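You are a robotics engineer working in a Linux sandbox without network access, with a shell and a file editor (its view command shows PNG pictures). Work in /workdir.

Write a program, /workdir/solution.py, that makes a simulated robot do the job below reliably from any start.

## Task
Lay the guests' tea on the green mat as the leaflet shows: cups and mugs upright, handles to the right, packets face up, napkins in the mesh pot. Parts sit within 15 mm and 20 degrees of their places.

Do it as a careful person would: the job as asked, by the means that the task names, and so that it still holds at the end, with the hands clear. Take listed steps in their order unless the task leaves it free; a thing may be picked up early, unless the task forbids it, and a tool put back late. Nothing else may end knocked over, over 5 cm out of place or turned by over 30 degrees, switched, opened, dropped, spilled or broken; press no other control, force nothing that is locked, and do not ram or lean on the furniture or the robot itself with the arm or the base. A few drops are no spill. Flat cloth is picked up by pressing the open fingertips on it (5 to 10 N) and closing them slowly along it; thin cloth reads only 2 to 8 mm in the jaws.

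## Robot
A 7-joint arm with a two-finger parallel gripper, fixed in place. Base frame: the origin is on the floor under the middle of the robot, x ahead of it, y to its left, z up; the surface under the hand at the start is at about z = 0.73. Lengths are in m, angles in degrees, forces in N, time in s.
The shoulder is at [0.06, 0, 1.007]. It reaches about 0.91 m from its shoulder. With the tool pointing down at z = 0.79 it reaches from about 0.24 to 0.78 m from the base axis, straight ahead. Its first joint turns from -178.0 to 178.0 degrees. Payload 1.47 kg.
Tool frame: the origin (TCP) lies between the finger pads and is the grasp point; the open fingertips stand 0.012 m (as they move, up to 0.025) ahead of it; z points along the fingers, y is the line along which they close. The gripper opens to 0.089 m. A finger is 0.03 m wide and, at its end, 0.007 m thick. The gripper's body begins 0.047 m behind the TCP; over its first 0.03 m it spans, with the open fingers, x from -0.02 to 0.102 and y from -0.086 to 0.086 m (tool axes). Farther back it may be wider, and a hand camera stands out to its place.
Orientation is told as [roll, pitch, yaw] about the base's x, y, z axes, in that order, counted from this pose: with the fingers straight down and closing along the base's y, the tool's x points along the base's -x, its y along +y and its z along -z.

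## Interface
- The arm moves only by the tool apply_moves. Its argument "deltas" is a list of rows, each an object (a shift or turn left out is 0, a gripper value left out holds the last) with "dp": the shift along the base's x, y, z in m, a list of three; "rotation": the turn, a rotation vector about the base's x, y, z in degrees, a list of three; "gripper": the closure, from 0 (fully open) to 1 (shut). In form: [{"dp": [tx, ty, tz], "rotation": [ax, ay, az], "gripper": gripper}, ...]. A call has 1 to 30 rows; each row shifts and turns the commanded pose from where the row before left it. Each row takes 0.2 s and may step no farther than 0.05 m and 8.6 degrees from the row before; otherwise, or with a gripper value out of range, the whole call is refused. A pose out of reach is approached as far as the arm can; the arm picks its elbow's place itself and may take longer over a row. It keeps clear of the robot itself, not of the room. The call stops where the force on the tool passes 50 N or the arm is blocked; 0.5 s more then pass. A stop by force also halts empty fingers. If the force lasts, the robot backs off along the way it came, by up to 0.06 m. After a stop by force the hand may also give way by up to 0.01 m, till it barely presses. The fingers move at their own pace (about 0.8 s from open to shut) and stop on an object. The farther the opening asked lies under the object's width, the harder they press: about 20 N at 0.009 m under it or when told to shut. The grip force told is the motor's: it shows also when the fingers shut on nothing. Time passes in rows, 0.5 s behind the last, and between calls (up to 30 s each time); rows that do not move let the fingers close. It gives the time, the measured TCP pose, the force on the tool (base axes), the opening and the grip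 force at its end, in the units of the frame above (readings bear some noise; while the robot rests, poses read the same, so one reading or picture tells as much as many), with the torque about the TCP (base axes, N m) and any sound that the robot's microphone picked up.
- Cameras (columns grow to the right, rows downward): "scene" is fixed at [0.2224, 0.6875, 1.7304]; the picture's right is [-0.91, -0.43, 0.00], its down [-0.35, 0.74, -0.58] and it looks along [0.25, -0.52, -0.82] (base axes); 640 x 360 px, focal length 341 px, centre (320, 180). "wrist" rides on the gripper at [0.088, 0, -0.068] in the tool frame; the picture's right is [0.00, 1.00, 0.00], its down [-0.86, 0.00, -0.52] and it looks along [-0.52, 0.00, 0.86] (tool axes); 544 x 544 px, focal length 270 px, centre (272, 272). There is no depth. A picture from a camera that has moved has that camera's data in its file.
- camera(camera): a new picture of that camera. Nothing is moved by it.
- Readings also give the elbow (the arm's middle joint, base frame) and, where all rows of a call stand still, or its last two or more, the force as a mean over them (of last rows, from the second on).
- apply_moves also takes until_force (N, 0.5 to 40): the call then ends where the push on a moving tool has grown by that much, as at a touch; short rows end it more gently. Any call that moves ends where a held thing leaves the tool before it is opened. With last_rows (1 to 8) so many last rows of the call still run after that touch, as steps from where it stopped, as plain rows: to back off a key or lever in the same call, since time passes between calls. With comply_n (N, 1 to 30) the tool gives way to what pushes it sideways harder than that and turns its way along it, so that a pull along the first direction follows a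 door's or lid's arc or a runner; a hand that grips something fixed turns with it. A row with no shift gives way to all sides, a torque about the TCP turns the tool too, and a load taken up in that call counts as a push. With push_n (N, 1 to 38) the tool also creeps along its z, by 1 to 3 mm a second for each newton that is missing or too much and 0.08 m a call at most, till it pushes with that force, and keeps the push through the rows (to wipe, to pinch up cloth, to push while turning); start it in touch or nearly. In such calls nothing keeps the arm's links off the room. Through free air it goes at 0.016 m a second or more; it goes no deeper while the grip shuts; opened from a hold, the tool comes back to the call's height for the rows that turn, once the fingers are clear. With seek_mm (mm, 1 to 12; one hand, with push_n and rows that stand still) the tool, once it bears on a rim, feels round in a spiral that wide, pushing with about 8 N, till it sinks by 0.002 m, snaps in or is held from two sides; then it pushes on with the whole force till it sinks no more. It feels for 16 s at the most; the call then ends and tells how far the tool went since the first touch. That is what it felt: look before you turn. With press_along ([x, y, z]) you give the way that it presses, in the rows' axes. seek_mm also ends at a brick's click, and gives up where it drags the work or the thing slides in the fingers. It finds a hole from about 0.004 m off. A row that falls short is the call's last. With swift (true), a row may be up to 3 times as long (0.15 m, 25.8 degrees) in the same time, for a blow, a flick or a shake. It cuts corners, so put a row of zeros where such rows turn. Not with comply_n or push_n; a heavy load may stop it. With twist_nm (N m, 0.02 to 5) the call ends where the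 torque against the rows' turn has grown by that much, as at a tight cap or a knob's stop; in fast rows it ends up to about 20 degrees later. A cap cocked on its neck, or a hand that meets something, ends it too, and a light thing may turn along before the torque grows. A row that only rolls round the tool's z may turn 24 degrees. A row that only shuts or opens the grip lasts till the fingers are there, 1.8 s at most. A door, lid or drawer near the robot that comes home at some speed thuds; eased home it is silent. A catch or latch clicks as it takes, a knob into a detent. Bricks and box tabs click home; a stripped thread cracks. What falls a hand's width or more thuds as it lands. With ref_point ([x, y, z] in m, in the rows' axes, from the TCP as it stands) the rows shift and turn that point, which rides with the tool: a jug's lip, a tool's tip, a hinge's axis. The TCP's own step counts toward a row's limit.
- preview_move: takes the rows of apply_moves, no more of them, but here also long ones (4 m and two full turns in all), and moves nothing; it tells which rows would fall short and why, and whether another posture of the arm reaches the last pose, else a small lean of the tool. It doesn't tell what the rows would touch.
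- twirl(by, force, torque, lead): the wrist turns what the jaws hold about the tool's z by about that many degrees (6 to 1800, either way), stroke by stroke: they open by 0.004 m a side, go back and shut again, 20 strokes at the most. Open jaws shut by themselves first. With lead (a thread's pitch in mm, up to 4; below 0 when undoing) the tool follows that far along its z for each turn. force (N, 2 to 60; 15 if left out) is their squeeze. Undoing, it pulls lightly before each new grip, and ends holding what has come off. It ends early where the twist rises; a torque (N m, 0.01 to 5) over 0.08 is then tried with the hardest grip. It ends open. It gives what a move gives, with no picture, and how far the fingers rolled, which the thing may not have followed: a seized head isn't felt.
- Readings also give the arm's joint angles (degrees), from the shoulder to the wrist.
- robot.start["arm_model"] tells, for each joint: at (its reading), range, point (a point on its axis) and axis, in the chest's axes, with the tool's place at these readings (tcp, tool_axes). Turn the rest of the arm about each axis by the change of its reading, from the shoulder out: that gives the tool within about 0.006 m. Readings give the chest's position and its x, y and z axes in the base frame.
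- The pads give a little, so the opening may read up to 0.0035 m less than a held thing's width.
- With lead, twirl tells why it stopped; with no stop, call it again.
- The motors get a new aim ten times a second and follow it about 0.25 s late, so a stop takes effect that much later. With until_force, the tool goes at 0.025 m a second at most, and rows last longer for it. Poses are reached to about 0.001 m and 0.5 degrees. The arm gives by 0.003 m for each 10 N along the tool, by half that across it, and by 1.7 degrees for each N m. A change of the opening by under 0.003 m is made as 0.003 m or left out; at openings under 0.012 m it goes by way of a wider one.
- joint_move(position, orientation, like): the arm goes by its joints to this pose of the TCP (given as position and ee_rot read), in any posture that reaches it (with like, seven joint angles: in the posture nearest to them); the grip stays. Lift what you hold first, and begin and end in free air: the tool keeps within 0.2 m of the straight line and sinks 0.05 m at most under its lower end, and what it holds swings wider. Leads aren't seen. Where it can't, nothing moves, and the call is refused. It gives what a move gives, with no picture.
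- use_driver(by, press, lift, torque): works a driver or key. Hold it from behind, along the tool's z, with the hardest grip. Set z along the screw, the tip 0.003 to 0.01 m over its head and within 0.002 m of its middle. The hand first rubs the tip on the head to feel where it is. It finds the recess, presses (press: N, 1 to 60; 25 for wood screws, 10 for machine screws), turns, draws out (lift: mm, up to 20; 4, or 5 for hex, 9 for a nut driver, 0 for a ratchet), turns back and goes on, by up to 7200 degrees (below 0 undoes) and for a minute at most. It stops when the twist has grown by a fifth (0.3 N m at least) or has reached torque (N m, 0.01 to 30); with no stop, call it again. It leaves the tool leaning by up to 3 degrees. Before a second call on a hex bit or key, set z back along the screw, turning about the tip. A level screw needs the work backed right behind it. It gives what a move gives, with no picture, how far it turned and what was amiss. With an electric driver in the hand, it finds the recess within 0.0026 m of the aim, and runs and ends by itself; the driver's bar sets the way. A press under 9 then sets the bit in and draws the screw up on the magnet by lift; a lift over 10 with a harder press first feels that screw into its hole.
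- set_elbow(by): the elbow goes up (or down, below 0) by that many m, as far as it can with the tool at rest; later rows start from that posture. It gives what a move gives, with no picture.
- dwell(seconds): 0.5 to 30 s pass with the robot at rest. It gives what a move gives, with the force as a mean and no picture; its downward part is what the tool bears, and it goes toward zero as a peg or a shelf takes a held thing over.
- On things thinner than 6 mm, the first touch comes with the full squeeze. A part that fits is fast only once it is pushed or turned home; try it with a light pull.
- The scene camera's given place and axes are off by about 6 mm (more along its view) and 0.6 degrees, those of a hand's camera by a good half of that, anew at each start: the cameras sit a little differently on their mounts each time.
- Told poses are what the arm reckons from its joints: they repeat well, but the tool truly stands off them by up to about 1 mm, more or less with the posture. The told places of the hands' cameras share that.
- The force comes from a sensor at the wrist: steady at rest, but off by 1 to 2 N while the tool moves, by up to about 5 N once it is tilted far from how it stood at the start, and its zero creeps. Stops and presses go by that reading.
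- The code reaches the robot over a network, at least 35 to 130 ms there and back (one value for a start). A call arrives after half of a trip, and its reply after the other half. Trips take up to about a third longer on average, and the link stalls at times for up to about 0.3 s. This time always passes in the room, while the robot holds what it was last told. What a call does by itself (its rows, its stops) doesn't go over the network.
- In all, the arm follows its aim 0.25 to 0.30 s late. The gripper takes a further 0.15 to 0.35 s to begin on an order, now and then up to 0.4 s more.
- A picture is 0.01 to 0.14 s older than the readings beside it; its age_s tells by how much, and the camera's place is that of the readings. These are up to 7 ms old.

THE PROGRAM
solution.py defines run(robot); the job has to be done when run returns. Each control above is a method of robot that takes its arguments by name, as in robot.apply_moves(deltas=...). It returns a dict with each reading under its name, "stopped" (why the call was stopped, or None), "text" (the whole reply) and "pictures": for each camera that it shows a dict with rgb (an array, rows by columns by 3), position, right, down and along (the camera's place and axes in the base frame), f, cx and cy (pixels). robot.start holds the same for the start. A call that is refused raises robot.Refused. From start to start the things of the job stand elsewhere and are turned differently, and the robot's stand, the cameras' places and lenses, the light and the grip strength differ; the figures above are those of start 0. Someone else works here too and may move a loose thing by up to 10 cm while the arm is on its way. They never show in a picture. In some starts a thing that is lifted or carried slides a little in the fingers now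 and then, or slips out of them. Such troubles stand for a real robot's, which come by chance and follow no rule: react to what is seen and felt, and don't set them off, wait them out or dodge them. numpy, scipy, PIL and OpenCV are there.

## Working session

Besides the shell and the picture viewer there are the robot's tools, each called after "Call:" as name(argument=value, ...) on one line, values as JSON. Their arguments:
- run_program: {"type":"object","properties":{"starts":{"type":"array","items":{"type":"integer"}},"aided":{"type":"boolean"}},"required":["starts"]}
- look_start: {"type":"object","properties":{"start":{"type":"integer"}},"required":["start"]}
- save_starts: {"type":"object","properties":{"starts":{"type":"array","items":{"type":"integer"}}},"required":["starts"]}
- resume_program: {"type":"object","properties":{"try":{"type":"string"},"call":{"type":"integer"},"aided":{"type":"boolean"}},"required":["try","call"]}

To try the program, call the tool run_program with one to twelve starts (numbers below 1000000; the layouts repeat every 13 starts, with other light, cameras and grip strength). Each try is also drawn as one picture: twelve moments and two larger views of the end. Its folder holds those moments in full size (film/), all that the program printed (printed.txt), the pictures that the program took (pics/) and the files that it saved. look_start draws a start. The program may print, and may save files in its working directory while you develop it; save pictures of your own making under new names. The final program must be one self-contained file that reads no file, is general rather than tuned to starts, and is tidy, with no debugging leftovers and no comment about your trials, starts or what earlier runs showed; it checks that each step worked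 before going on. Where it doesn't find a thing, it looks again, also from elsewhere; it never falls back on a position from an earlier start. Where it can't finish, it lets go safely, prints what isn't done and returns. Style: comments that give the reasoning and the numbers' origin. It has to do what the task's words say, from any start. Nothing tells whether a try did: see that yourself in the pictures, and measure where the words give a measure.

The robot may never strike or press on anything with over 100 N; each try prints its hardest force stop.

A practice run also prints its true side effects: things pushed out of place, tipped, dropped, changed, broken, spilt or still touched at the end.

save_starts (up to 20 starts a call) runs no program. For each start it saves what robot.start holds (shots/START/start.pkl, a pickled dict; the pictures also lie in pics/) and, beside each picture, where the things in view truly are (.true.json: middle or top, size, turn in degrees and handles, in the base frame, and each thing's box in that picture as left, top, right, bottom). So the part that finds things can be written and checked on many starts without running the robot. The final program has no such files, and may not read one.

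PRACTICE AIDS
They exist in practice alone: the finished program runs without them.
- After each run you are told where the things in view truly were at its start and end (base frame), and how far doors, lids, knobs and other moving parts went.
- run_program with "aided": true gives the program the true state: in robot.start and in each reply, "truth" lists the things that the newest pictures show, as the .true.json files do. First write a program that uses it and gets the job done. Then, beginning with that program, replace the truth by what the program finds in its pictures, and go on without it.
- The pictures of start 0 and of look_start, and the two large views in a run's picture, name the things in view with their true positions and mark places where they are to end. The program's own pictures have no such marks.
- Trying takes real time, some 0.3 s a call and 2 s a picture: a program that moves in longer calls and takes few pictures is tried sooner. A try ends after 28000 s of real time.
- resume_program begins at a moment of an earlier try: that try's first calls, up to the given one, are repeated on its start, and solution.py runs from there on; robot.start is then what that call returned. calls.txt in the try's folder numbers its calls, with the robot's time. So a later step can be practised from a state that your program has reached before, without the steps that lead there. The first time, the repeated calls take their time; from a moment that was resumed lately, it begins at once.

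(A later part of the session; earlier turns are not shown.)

View /workdir/view/s.png

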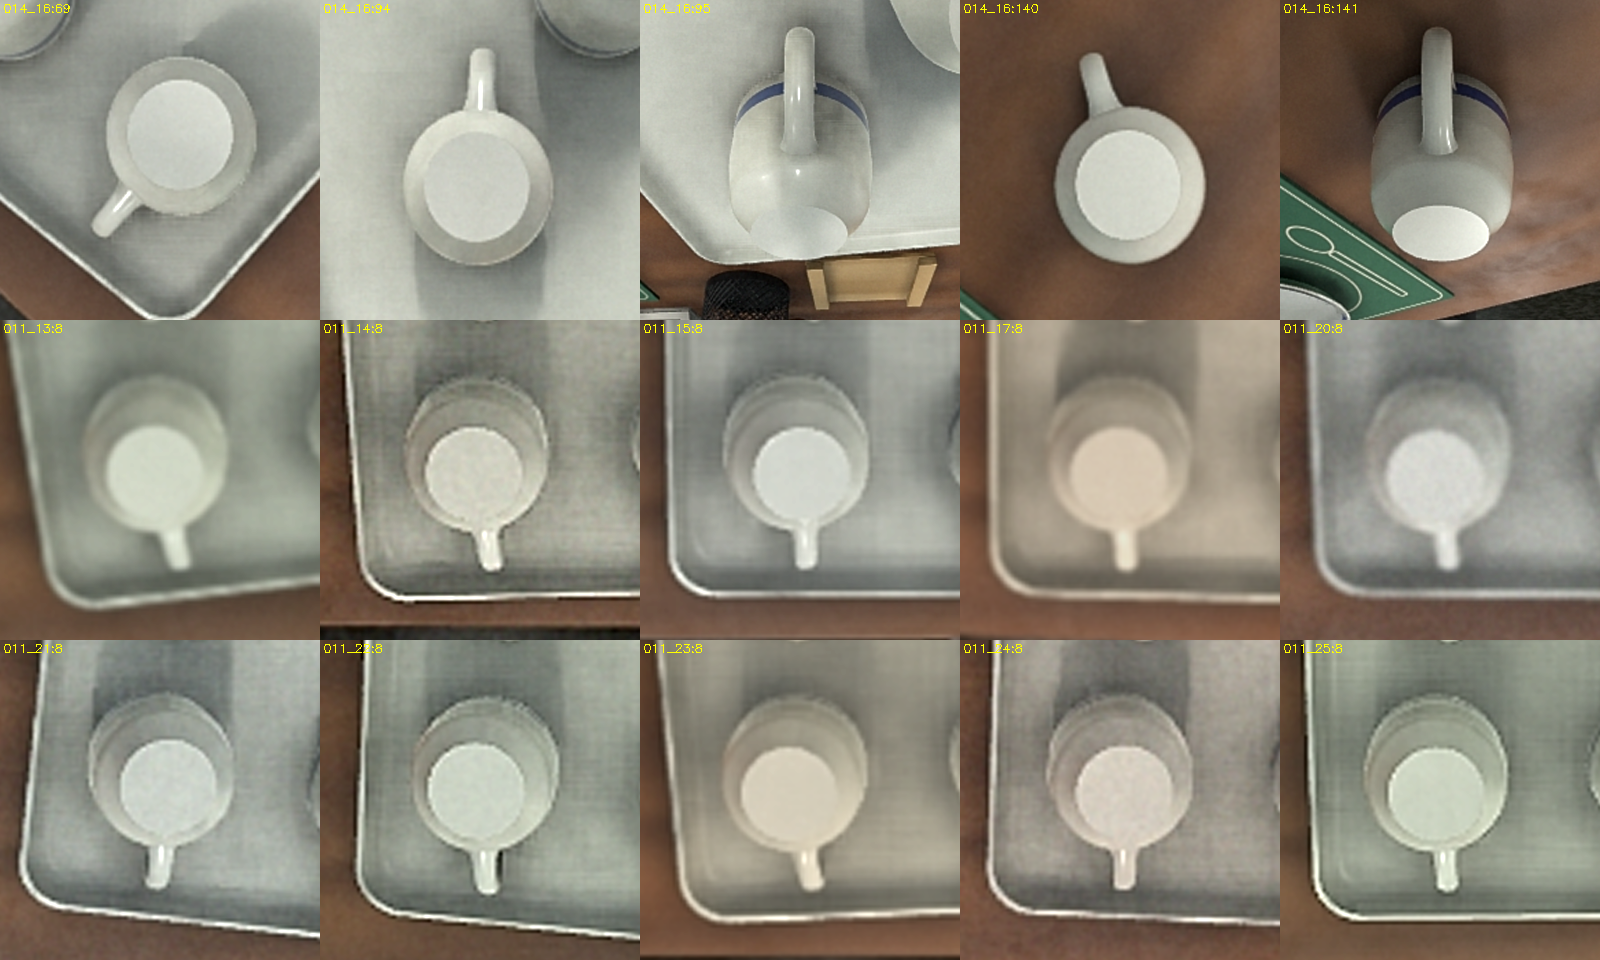

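```bash
cd /workdir && cat build.sh && wc -l src/* dev/* && cat src/1_geometry.py src/2_arm.py
```

```text
#!/bin/bash
cd /workdir
cat src/[0-9]*.py > core.py
if [ "$1" = dev ]; then shift; cat core.py dev/wrap.py $(for f in "$@"; do echo dev/$f.py; done) > solution.py; else cp core.py solution.py; fi
python3 -m py_compile solution.py && wc -l solution.py
   150 src/1_geometry.py
   197 src/2_arm.py
   130 src/3_pictures.py
   129 src/4_finding.py
   284 src/5_things.py
    99 src/6_room.py
   223 src/7_planning.py
   384 src/8_job.py
     4 dev/all.sh
    88 dev/base.py
    22 dev/crop.py
    36 dev/data.py
    24 dev/e1.py
    24 dev/e2.py
    31 dev/e3.py
    22 dev/e4.py
    14 dev/e5.py
    34 dev/e6.py
    12 dev/g.py
    51 dev/hooks.py
     4 dev/l.sh
    18 dev/m.py
    15 dev/m2.py
    89 dev/mock.py
    15 dev/show.py
     6 dev/t0.py
    26 dev/t1.py
    12 dev/t2.py
    43 dev/t3.py
    11 dev/t4.py
    17 dev/vis0.py
    17 dev/why.py
    21 dev/wrap.py
  2252 total
"""Lays the guests' tea on the green mat, in the order of the leaflet's steps:
packets, mugs, saucers, cups, spoons, mesh pot, napkins.

The scene camera finds the mat roughly. The hand camera is then calibrated on the mat's
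printed lines and finds every part by fitting its outline. Each move is planned against a
model of the hand, the parts, the leaflet and the wall. A part is looked at before it is
gripped and after it is put down, and is taken again if it is not where it belongs.

Lengths are in m and angles in degrees. Poses are 4 x 4 matrices in the base frame. The
mat's frame has x pointing away from the guests and y to their left.
"""
import itertools

import cv2
import numpy as np
from scipy import ndimage, optimize
from scipy.spatial.transform import Rotation

X, Y, Z = np.eye(3)


class Mishap(Exception):
    """A move did not work as planned; the caller looks again and retries."""


# ---------------------------------------------------------------------------- geometry

def shift(x=0.0, y=0.0, z=0.0):
    pose = np.eye(4)
    pose[:3, 3] = x, y, z
    return pose


def turn(axis, angle):
    pose = np.eye(4)
    pose[:3, :3] = cv2.Rodrigues(np.radians(angle) * np.asarray(axis, float))[0]
    return pose


def nudge(values):
    """The pose change made of three shifts and a rotation vector."""
    return shift(*values[:3]) @ turn(values[3:6], 1.0)


def inverse(pose):
    return np.linalg.inv(pose)


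def apply(pose, points):
    """Points (n, 3) carried by one pose, or by each of a stack of poses."""
    return np.asarray(points) @ np.swapaxes(pose[..., :3, :3], -1, -2) + pose[..., None, :3, 3]


def carried(poses, balls):
    """Balls (x, y, z, radius) carried by each of the poses."""
    return np.concatenate([apply(poses, balls[:, :3]), np.tile(balls[:, 3:], (len(poses), 1, 1))], axis=2)


def norm(vectors):
    return np.linalg.norm(vectors, axis=-1)


def unit(vectors):
    return vectors / (norm(vectors)[..., None] + 1e-12)


def wrap(angle):
    return (angle + 180.0) % 360.0 - 180.0


def bearing(vector):
    return np.degrees(np.arctan2(vector[..., 1], vector[..., 0]))


def angle_between(pose, other):
    cosine = (np.trace(pose[:3, :3].T @ other[:3, :3]) - 1) / 2
    return np.degrees(np.arccos(np.clip(cosine, -1, 1)))


def unlikeness(pose, other):
    """How much two poses differ, with a degree counted as a millimetre."""
    return norm((pose - other)[:3, 3]) + angle_between(pose, other) / 1000


def apart(pose, other):
    """The distance between two poses as seen from above."""
    return norm(pose[:2, 3] - other[:2, 3])


def cheapest(costs, count):
    """The indices of the least costs, without the infinite ones."""
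    return [index for index in np.argsort(costs)[:count] if np.isfinite(costs[index])]


def circle(radius, z=0.0, count=48):
    angles = np.linspace(0, 2 * np.pi, count, endpoint=False)
    return np.column_stack([radius * np.cos(angles), radius * np.sin(angles), np.full(count, z)])


def polygon(corners, spacing):
    """Points along a closed polygon, and the direction of the side that each lies on."""
    corners = np.asarray(corners, float)
    points, tangents = [], []
    for start, end in zip(corners, np.roll(corners, -1, axis=0)):
        count = max(1, int(norm(end - start) / spacing))
        points += [start + (end - start) * (k + 0.5) / count for k in range(count)]
        tangents += [unit(end - start)] * count
    return np.array(points), np.array(tangents)


def rectangle(half_x, half_y, z=0.0):
    return np.array([[half_x, half_y, z], [-half_x, half_y, z],
                     [-half_x, -half_y, z], [half_x, -half_y, z]])


class Solid:
    """A box (three half sizes) or a cylinder along z (radius and half height)."""

    def __init__(self, pose, *half):
        self.pose, self.half = pose, np.array(half)
        self.reach = norm(self.half)

    def moved(self, pose):
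        return Solid(pose @ self.pose, *self.half)

    def distance(self, points):
        """Signed distance of the points from the surface, below zero inside."""
        local = np.abs((points - self.pose[:3, 3]) @ self.pose[:3, :3])
        if len(self.half) == 2:
            local = np.stack([np.hypot(local[..., 0], local[..., 1]), local[..., 2]], axis=-1)
        over = local - self.half
        return norm(np.maximum(over, 0)) + np.minimum(over.max(axis=-1), 0)

    def hides(self, eye, points):
        """Which of the points the solid hides from the eye."""
        start = (eye - self.pose[:3, 3]) @ self.pose[:3, :3]
        ray = (points - eye) @ self.pose[:3, :3] + 1e-12
        flat = slice(0, 3) if len(self.half) == 3 else slice(2, 3)
        half = self.half if len(self.half) == 3 else self.half[1:]
        ends = np.stack([(-half - start[flat]) / ray[..., flat], (half - start[flat]) / ray[..., flat]])
        enter, leave = ends.min(axis=0).max(axis=-1), ends.max(axis=0).min(axis=-1)
        if len(self.half) == 2:
            square = (ray[..., :2] ** 2).sum(axis=-1)
            middle = -(ray[..., :2] @ start[:2]) / square
            spread = middle ** 2 - (start[:2] @ start[:2] - self.half[0] ** 2) / square
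            spread = np.where(spread > 0, np.sqrt(np.abs(spread)), -1.0)
            enter, leave = np.maximum(enter, middle - spread), np.minimum(leave, middle + spread)
        return (enter < leave) & (enter < 1) & (leave > 0)


# ---------------------------------------------------------------------------- the arm

OPEN = 0.089
DOWN = turn(X, 180)             # fingers down, with the camera's side of the hand toward +x
TOLD_ZERO = turn(Y, 180)        # the pose from which the robot counts its orientation
CAMERA_PLACE = np.array([0.088, 0.0, -0.068])


def finger_swing(width):
    """The angle (rad) of the 55 mm links that carry the fingers, as seen in the pictures."""
    return np.arcsin((width / 2 - 0.009) / 0.055)


def finger_reach(width):
    """How far the fingertips stand ahead of the TCP: 12 mm when open, 25 mm when shut."""
    return 0.055 * np.cos(finger_swing(width)) - 0.030


def hand_at(point, yaw=0.0, tilt=0.0, roll=0.0):
    """A tool pose whose camera side faces yaw. A tilt above zero raises the camera side."""
    return shift(*point) @ turn(Z, yaw) @ DOWN @ turn(Y, tilt) @ turn(X, roll)


def finger_balls(width):
    """Balls (x, y, z, radius) in the tool frame that fill both pads."""
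    tip, pad = finger_reach(width), width / 2
    balls = [(x, pad + 0.0035, tip - back, 0.0035) for back in (0.0035, 0.009) for x in (-0.0115, 0, 0.0115)]
    balls += [(x, pad + 0.006, tip - back, 0.006) for back in (0.018, 0.027, 0.036) for x in (-0.009, 0, 0.009)]
    return np.vstack([balls, np.array(balls) * (1, -1, 1, 1)])


def knuckle_balls(width):
    """Balls that fill the links between the pads and the gripper's body."""
    tip, pad = finger_reach(width), width / 2
    balls = [(x, pad + out, tip - back, 0.008)
             for out, back in ((0.009, 0.046), (0.017, 0.054), (0.026, 0.061)) for x in (-0.005, 0.005)]
    root = np.array([0, 0.035, -0.091])
    bend = root + turn(X, np.degrees(finger_swing(OPEN) - finger_swing(width)))[:3, :3] @ (0, 0.044, 0.019)
    pivot = np.array([0, pad + 0.026, tip - 0.061])
    balls += [(*point, 0.007) for point in (bend, (bend + pivot) / 2, (2 * bend + root) / 3)]
    return np.vstack([balls, np.array(balls) * (1, -1, 1, 1)])


# The gripper's body, the flange, the camera on its strut and the plug opposite it.
BODY_BALLS = np.array(
    [(x, y, -0.058, 0.011) for x in (-0.017, 0, 0.017) for y in np.linspace(-0.04, 0.04, 5)]
    + [(0, y, -0.085, 0.034) for y in (-0.02, 0, 0.02)] + [(0, y, -0.122, 0.039) for y in (-0.015, 0.015)]
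    + [(0, 0, z, 0.043) for z in (-0.155, -0.185, -0.215)] + [(0, 0, -0.255, 0.052)]
    + [(0.094, 0, -0.080, 0.022), (0.062, 0, -0.105, 0.014), (-0.045, 0, -0.102, 0.022)])


class Kinematics:
    """The arm's model from robot.start, solved for many poses at once."""

    def __init__(self, start):
        model = start["arm_model"]
        chest = np.eye(4)
        chest[:3, :3], chest[:3, 3] = np.transpose(start["chest axes"]), start["chest position"]
        self.zero = np.array(model["at"])
        # 6 degrees in reserve, since the arm's own choice of elbow differs a little from ours.
        self.low, self.high = np.transpose(model["range"]) + np.array([[6.0], [-6.0]])
        self.points = apply(chest, model["point"])
        self.axes = unit(np.array(model["axis"]) @ chest[:3, :3].T)
        self.tool = np.eye(4)
        self.tool[:3, :3], self.tool[:3, 3] = np.transpose(model["tool_axes"]), model["tcp"]
        self.tool = chest @ self.tool
        self.shoulder = self.points[1]

    def forward(self, joints):
        """The tool's poses, with a point on each joint's axis and that axis."""
        chain = np.tile(np.eye(4), (len(joints), 1, 1))
        points, axes = [], []
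        for point, axis, angle in zip(self.points, self.axes, np.radians(joints - self.zero).T):
            points.append(chain[:, :3, :3] @ point + chain[:, :3, 3])
            axes.append(chain[:, :3, :3] @ axis)
            link = np.tile(np.eye(4), (len(joints), 1, 1))
            link[:, :3, :3] = Rotation.from_rotvec(angle[:, None] * axis).as_matrix()
            link[:, :3, 3] = point - link[:, :3, :3] @ point
            chain = chain @ link
        return chain @ self.tool, np.stack(points, axis=1), np.stack(axes, axis=1)

    def refine(self, poses, joints, rounds):
        """Damped least squares that draws the elbow upright. Gives the joints and which hit."""
        for _ in range(rounds):
            tools, points, axes = self.forward(joints)
            twist = Rotation.from_matrix(poses[:, :3, :3] @ np.swapaxes(tools[:, :3, :3], 1, 2)).as_rotvec()
            error = np.hstack([poses[:, :3, 3] - tools[:, :3, 3], 0.25 * twist])
            rates = np.concatenate([np.cross(axes, tools[:, None, :3, 3] - points), 0.25 * axes], axis=2)
            pull = np.zeros_like(joints)
            pull[:, 2] = -0.1 * np.radians(joints[:, 2])
            rest = error - np.einsum("nji,nj->ni", rates, pull)
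            solved = np.linalg.solve(np.swapaxes(rates, 1, 2) @ rates + 1e-4 * np.eye(6), rest[..., None])
            step = np.degrees(pull + (rates @ solved)[..., 0])
            step *= np.minimum(1, 20 / (np.abs(step).max(axis=1, keepdims=True) + 1e-9))
            joints = np.clip(joints + step, self.low, self.high)
        return joints, norm(error) < 0.001

    def solve(self, poses):
        """Joints in the plain posture: the elbow up, the arm swung toward the wrist."""
        joints = np.tile([0.0, 0, 0, 100, 0, 78, 0], (len(poses), 1))
        joints[:, 0] = bearing(poses[:, :3, 3] - 0.2 * poses[:, :3, 2] - self.shoulder)
        joints[:, 6] = wrap(joints[:, 0] - yaw_of(poses))
        joints, hit = self.refine(poses, np.clip(joints, self.low, self.high), 22)
        # A nearly straight elbow is slow and soft, a forearm rolled far over is a dead end, and
        # at a nearly straight wrist the arm flips into other postures.
        return joints, hit & (joints[:, 3] > 27) & (np.abs(joints[:, 4]) < 115) & (joints[:, 5] > 20)

    def wrist_balls(self, joints):
        """Balls (n, m, 4) that fill the wrist's housing and the forearm."""
        _, points, axes = self.forward(joints)
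        wrist = points[:, 5]
        centres = [wrist + 0.035 * axes[:, 5], wrist - 0.035 * axes[:, 5]]
        centres += [wrist - back * axes[:, 4] for back in (0.0, 0.06, 0.12, 0.18, 0.24)]
        radii = np.tile([[0.05]] * 2 + [[0.06]] * 5, (len(joints), 1, 1))
        return np.concatenate([np.stack(centres, axis=1), radii], axis=2)


def yaw_of(poses):
    """Where the camera side of a tool pose faces, once its lean is taken out."""
    return np.degrees(np.arctan2(poses[..., 1, 0] + poses[..., 0, 1], poses[..., 0, 0] - poses[..., 1, 1]))


def blend(start, end, spin=None, count=1):
    """At least count poses from start to end, at most 20 mm and 7 degrees apart.

    The hand turns about z by spin, or else the short way round, while its lean changes evenly.
    """
    yaws = yaw_of(start), yaw_of(end)
    spin = wrap(yaws[1] - yaws[0]) if spin is None else spin
    leans = [Rotation.from_matrix((turn(Z, -yaw) @ pose @ DOWN)[:3, :3]).as_rotvec(degrees=True)
             for yaw, pose in zip(yaws, (start, end))]
    way = end[:3, 3] - start[:3, 3]
    count = max(count, int(max(norm(way) / 0.02, (abs(spin) + norm(leans[1] - leans[0])) / 7)) + 1)
    return np.array([shift(*(start[:3, 3] + part * way)) @ turn(Z, yaws[0] + part * spin)
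                     @ turn(leans[0] + part * (leans[1] - leans[0]), 1.0) @ DOWN
                     for part in np.arange(1, count + 1) / count])


class Arm:
    """Sends moves, and keeps the commanded pose, from which the robot counts its rows."""

    def __init__(self, robot):
        self.robot = robot
        self.kinematics = Kinematics(robot.start)
        self._read(robot.start)
        self.aim = self.pose

    def _read(self, reply):
        self.pose = shift(*reply["position"])
        self.pose[:3, :3] = Rotation.from_euler("xyz", reply["ee_rot"], degrees=True).as_matrix()
        self.pose = self.pose @ TOLD_ZERO
        self.joints = np.array(reply["joint angles"])
        self.width, self.squeeze = reply["grip_width"], reply["grasp_force"]
        if reply["stopped"]:
            self.aim = self.pose
        return reply["stopped"]

    def follow(self, poses, touch=None):
        """Goes through the poses, one row each. With touch (N) it ends at a contact.

        Returns why the robot stopped, or None.
        """
        options = {} if touch is None else {"until_force": touch}
        for stretch in np.array_split(poses, -(-len(poses) // (30 if touch else 12))):
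            rows = []
            for pose in stretch:
                rotation = Rotation.from_matrix(pose[:3, :3] @ self.aim[:3, :3].T).as_rotvec(degrees=True)
                rows.append({"dp": (pose[:3, 3] - self.aim[:3, 3]).tolist(), "rotation": rotation.tolist()})
                self.aim = pose
            stopped = self._read(self.robot.apply_moves(deltas=rows, **options))
            # On long moves the elbow drifts sideways, which the plans do not foresee.
            if not stopped and touch is None and abs(self.joints[2]) > 15:
                stopped = self._read(self.robot.set_elbow(by=0.3))
            if stopped:
                return stopped
        # Poses are reached to about 1 mm and 0.5 degrees, so far more means that it fell short.
        if norm(self.pose[:3, 3] - self.aim[:3, 3]) > 0.006 or angle_between(self.pose, self.aim) > 3:
            self.aim = self.pose
            return "it fell short"
        return None

    def go(self, pose, touch=None):
        return self.follow(blend(self.aim, pose), touch)

    def grip(self, width):
        closure = float(np.clip(1 - width / OPEN, 0, 1))
        self._read(self.robot.apply_moves(deltas=[{"gripper": closure}]))

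    def change_posture(self, pose):
        """Goes to the pose by the joints, into the plain posture. Only for free air."""
        joints, _ = self.kinematics.solve(pose[None])
        angles = Rotation.from_matrix((pose @ inverse(TOLD_ZERO))[:3, :3]).as_euler("xyz", degrees=True)
        self._read(self.robot.joint_move(position=pose[:3, 3].tolist(), orientation=angles.tolist(),
                                         like=joints[0].tolist()))
        self.aim = self.pose
```

```bash
cd /workdir && cat src/3_pictures.py src/4_finding.py
```

```text
# ---------------------------------------------------------------------------- pictures

# Colours are given as lightness, red over green, and green over blue. All are logarithms, which
# turns a camera's brightness and tint into offsets; white paper is about (0, 0, 0).
TO_COLOUR = np.array([[1 / 3, 1 / 3, 1 / 3], [1, -1, 0], [0, 1, -1]])
LIGHT, RED, YELLOW = np.eye(3)


class Shot:
    """A picture's colours, with the camera's pose. Pixels that the hand hides are NaN."""

    def __init__(self, picture, hand=None, width=OPEN, mounting=np.eye(4), tint=0.0):
        self.pose = shift(*picture["position"])
        self.pose[:3, :3] = np.column_stack([picture["right"], picture["down"], picture["along"]])
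        self.pose = self.pose @ mounting
        self.focal, self.centre = picture["f"], np.array([picture["cx"], picture["cy"]]) - 0.5
        # A slight blur and 6 added counts keep down the grain.
        smooth = cv2.GaussianBlur(picture["rgb"].astype(np.float32), (0, 0), 0.7) + 6
        self.colours = (np.log(smooth) @ TO_COLOUR.T - tint).astype(np.float32)
        if hand is not None:
            hidden = np.zeros(self.colours.shape[:2], np.uint8)
            corners = np.array(list(itertools.product((-1, 1), repeat=3)))
            for balls, side in itertools.product((finger_balls(width), knuckle_balls(width)), (-1, 1)):
                balls = balls[balls[:, 1] * side > 0]
                points = (balls[:, None, :3] + (balls[:, None, 3:] + 0.001) * corners).reshape(-1, 3)
                cv2.fillConvexPoly(hidden, cv2.convexHull(self.pixels(apply(hand, points)).astype(np.int32)), 1)
            hidden[int(0.8 * len(hidden)):] = 1         # the gripper's body fills the lowest fifth
            self.colours[hidden > 0] = np.nan

    def pixels(self, points):
        local = (points - self.pose[:3, 3]) @ self.pose[:3, :3]
        return local[..., :2] * (self.focal / np.maximum(local[..., 2:], 0.005)) + self.centre

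    def at(self, pixels):
        """The colours at an array (n, m, 2) of pixels, NaN where they are not seen."""
        pixels = pixels.astype(np.float32)
        return np.concatenate([cv2.remap(self.colours, pixels[first:first + 30000], None, cv2.INTER_LINEAR,
                                         borderValue=(np.nan,) * 3) for first in range(0, len(pixels), 30000)])

    def sample(self, points):
        return self.at(self.pixels(points))


def ramp(values, low, high):
    return np.clip((values - low) / (high - low), 0, 1)


def grid(centre, half_x, half_y, step):
    """A level grid (n, m, 3) of points in the frame of a pose."""
    x, y = np.meshgrid(*(np.arange(-round(half / step), round(half / step) + 1) * step
                         for half in (half_x, half_y)), indexing="ij")
    return apply(centre, np.stack([x, y, 0 * x], axis=-1))


# ---------------------------------------------------------------------------- the mat

# What is printed on the mat, in its frame, measured in close pictures.
MAT_HALF, MAT_THICKNESS = (0.155, 0.210), 0.004
MAT_BORDER = (0.151, 0.206)
FIELDS = {"orange": (0.082, 0.075), "purple": (0.082, 0.0), "blue": (0.082, -0.075)}
MUG_PLACES = (0.085, 0.166), (0.085, -0.152)
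SAUCER_PLACES = (-0.075, 0.141), (-0.075, -0.105)
SPOON_PLACES = (-0.0755, 0.068), (-0.0755, -0.178)
POT_PLACE = (-0.045, 0.0)
MAT_COLOUR = np.array([-1.03, -0.42, 0.19])
MAT_RINGS = ([(place, 0.033) for place in MUG_PLACES] + [(place, 0.056) for place in SAUCER_PLACES]
             + [(POT_PLACE, 0.040)])


def find_mat(shot, height):
    """The mat's pose to about a grid step, and a score up to 1.

    It is a green rectangle with the three fields as a gap in its far half.
    """
    step = 0.005
    points = grid(shift(0.25, 0, height), 0.95, 1.1, step)
    _, red, yellow = np.moveaxis(np.nan_to_num(shot.sample(points)), -1, 0)
    greenness = ramp((np.minimum(-red, yellow) - red) / 2, 0.05, 0.2) * (yellow > 0)
    best = (0.0, None)
    for yaw in range(-180, 180, 3):
        x, y, _ = np.moveaxis(grid(turn(Z, -yaw), 0.3, 0.3, step), -1, 0)
        beyond = np.maximum(np.abs(x) - MAT_HALF[0], np.abs(y) - MAT_HALF[1])
        pattern = np.where(beyond < 0, 1.0, np.where(beyond < 0.025, -1.0, 0.0))
        pattern[(np.abs(x - FIELDS["purple"][0]) < 0.061) & (np.abs(y) < 0.107)] = -1
        scores = cv2.filter2D(greenness, -1, pattern / (pattern > 0).sum())
        if scores.max() > best[0]:
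            best = scores.max(), shift(*points[np.unravel_index(scores.argmax(), scores.shape)]) @ turn(Z, yaw)
    return best


def calibrate(shots, mat):
    """Fits the mat's pose and the hand camera's mounting to the printed lines.

    Returns both, and the share of the lines that lie within a pixel of where they should.
    """
    lines = [polygon(rectangle(*MAT_BORDER), 0.008)]
    lines += [polygon(circle(radius) + (*place, 0), 0.008) for place, radius in MAT_RINGS]
    points, tangents = (np.vstack(column) for column in zip(*lines))
    told = [shot.pose for shot in shots]

    def unpack(values):
        return shift(*values[:3]) @ mat @ turn(Z, values[3]), nudge(values[4:])

    def project(values, points):
        pose, mounting = unpack(values)
        for shot, camera in zip(shots, told):
            shot.pose = camera @ mounting
        return np.array([shot.pixels(apply(pose, points)) for shot in shots])

    # How far each value may be off: the mat roughly found, the mounting as the interface says.
    doubt = np.array([0.02, 0.02, 0.003, 5, 0.004, 0.004, 0.01, 0.5, 0.5, 0.5])
    values = np.zeros(10)
    for reach in (12, 8, 4, 3, 3):
        pixels = project(values, points)
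        across = unit(project(values, points + 0.001 * tangents) - pixels)[..., ::-1] * (1, -1)
        steps = np.arange(-reach - 2, reach + 2.1, 0.25)
        light = np.array([shot.at(start[:, None] + way[:, None] * steps[:, None])[..., 0]
                          for shot, start, way in zip(shots, pixels, across)])
        ridge = np.nan_to_num(light[..., 8:-8] - np.maximum(light[..., :-16], light[..., 16:]))
        ridge = ndimage.gaussian_filter1d(ridge, 2)
        seen = ridge.max(axis=-1) > 0.1
        found = pixels + across * steps[8:-8][ridge.argmax(axis=-1)][..., None]

        def misses(values):
            return np.r_[((project(values, points) - found) * across).sum(axis=-1)[seen], 0.5 * values / doubt]

        values = optimize.least_squares(misses, values, x_scale=doubt, loss="cauchy", f_scale=reach / 6).x
    good = (np.abs(misses(values)[:-10]) < 1).sum()
    return *unpack(values), good / np.isfinite(light).all(axis=-1).sum()

# ---------------------------------------------------------------------------- finding things

# Colours as ranges (low, high), from pictures of the things in light and in shade.
WHITE = (-1.15, -0.06, -0.05), (0.6, 0.07, 0.10)
BLACK = (-4.0, -0.15, -0.15), (-1.5, 0.30, 0.22)
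WOOD = (-1.9, 0.27, 0.12), (-0.9, 0.40, 0.33)
BRASS = (-1.6, 0.05, 0.58), (0.0, 0.36, 1.5)
GREEN = (-1.6, -0.52, 0.10), (-0.7, -0.28, 0.27)
BAND_BLUE = (-2.3, -0.70, -1.0), (-0.4, 0.02, -0.14)


def likeness(colours, wanted):
    """1 within the wanted range, falling to 0 a little outside."""
    excess = np.maximum(np.float32(wanted[0]) - colours, colours - np.float32(wanted[1]))
    return np.clip(1 - (excess / np.float32((0.25, 0.05, 0.05))).max(axis=-1), 0, 1)


class Mark:
    """Something to be seen on a thing: probes (k, n, 3) in its frame, and a test of their colours.

    With facing, a probe counts only where that surface normal is turned to the camera.
    """

    def __init__(self, probes, test, facing=None):
        self.probes, self.test, self.facing = np.array(probes, float), test, facing

    def score(self, shots, poses):
        """How well the mark shows, from 0 to 1, with the thing at each of the poses."""
        points = apply(poses, self.probes.reshape(-1, 3))
        total = seen = due = 0
        for shot in shots:
            answers = self.test(shot.sample(points).reshape(len(poses), *self.probes.shape))
            turned_to = np.ones(answers.shape, bool)
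            if self.facing is not None:
                toward = unit(shot.pose[:3, 3] - points[:, :len(self.facing)])
                turned_to = np.einsum("nij,mj,nmi->nm", poses[:, :3, :3], self.facing, toward) > 0.35
            valid = turned_to & np.isfinite(answers)
            total, seen = total + np.where(valid, answers, 0).sum(axis=1), seen + valid.sum(axis=1)
            due = np.maximum(due, turned_to.sum(axis=1))
        # A third may be out of sight for free. A mark that is turned away is no evidence.
        return np.where(due > 0, total / np.maximum(seen, 0.67 * due + 1e-9), np.nan)


def patch(points, colour, facing=None):
    """Points of a given colour."""
    return Mark([points], lambda colours: likeness(colours[:, 0], colour), facing)


def contrast(probes, step, facing=None):
    """The first probe stands out from all the others; step is a clear difference in colour."""
    weights = np.float32(step / (step @ step))

    def test(colours):
        values = colours @ weights
        return np.tanh(np.maximum(values[:, 0] - values[:, 1:].max(axis=1), 0))

    return Mark(probes, test, facing)


def even(points, others):
    """Pairs of points that are equally light, as on one flat face."""
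    return Mark([points, others], lambda colours: 1 - ramp(np.abs((colours[:, 0] - colours[:, 1]) @ LIGHT), 0.05, 0.15))


def edge(line, step, gap=0.0018):
    """An outline, running anticlockwise, whose inside stands out from its outside."""
    points, outward = line[0], unit(np.cross(line[1], Z))
    return contrast([points - gap * outward, points + gap * outward], step)


def ridge(line, step, gap):
    """A line that stands out from what lies on both sides of it."""
    points, across = line[0], unit(np.cross(line[1], Z))
    return contrast([points, points - gap * across, points + gap * across], step)


def ring(radius, z, count=24):
    points = circle(radius, z, count)
    return points, unit(np.cross(Z, points))


def upright_poses(points, yaws):
    poses = np.tile(np.eye(4), (len(points), 1, 1))
    poses[:, :3, :3] = Rotation.from_rotvec(np.outer(yaws, Z), degrees=True).as_matrix()
    poses[:, :3, 3] = points
    return poses


def rate(shape, shots, poses):
    """The geometric mean of all marks, so that none may be missing."""
    return np.exp(np.nanmean([np.log(mark.score(shots, poses) + 0.01) for mark in shape.round_marks + shape.marks], axis=0))


def polish(shape, shots, pose):
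    """Climbs from a pose to the best one near it. Returns its score and that pose."""
    steps = np.array(list(itertools.product((0, -1, 1), (0, -1, 1), (0, -1, 1) if shape.marks else (0,))))
    for size in (2, 1, 0.5, 0.25):
        for _ in range(6):
            poses = pose @ upright_poses(0.001 * size * steps * (1, 1, 0), 1.5 * size * steps[:, 2])
            scores = rate(shape, shots, poses)
            pose = poses[scores.argmax()]
            if scores.argmax() == 0:
                break
    return scores.max(), pose


def search(shape, shots, points, yaws=range(0, 360, 6)):
    """Tries the shape at the points (3 mm apart) and turns. Gives (score, pose), best first.

    Marks that look alike from all sides thin out the points before the turns are tried.
    """
    def sift(poses, scores, marks):
        for mark in marks:
            if len(poses):
                answers = np.nan_to_num(mark.score(shots, poses), nan=1)
                poses, scores = poses[answers > 0.15], (scores * answers)[answers > 0.15]
        best = np.argsort(-scores)[:1500]
        return poses[best], scores[best]

    poses, scores = sift(upright_poses(points, np.zeros(len(points))), np.ones(len(points)), shape.round_marks)
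    if shape.marks:
        turns = np.array([turn(Z, yaw) for yaw in yaws])
        poses, _ = sift((poses[:, None] @ turns).reshape(-1, 4, 4), np.repeat(scores, len(turns)), shape.marks)
    found = []
    while len(poses) and len(found) < 6:
        found.append(polish(shape, shots, poses[0]))
        poses = poses[norm(poses[:, :3, 3] - poses[0, :3, 3]) > 0.02]
    return sorted(found, key=lambda item: -item[0])
```

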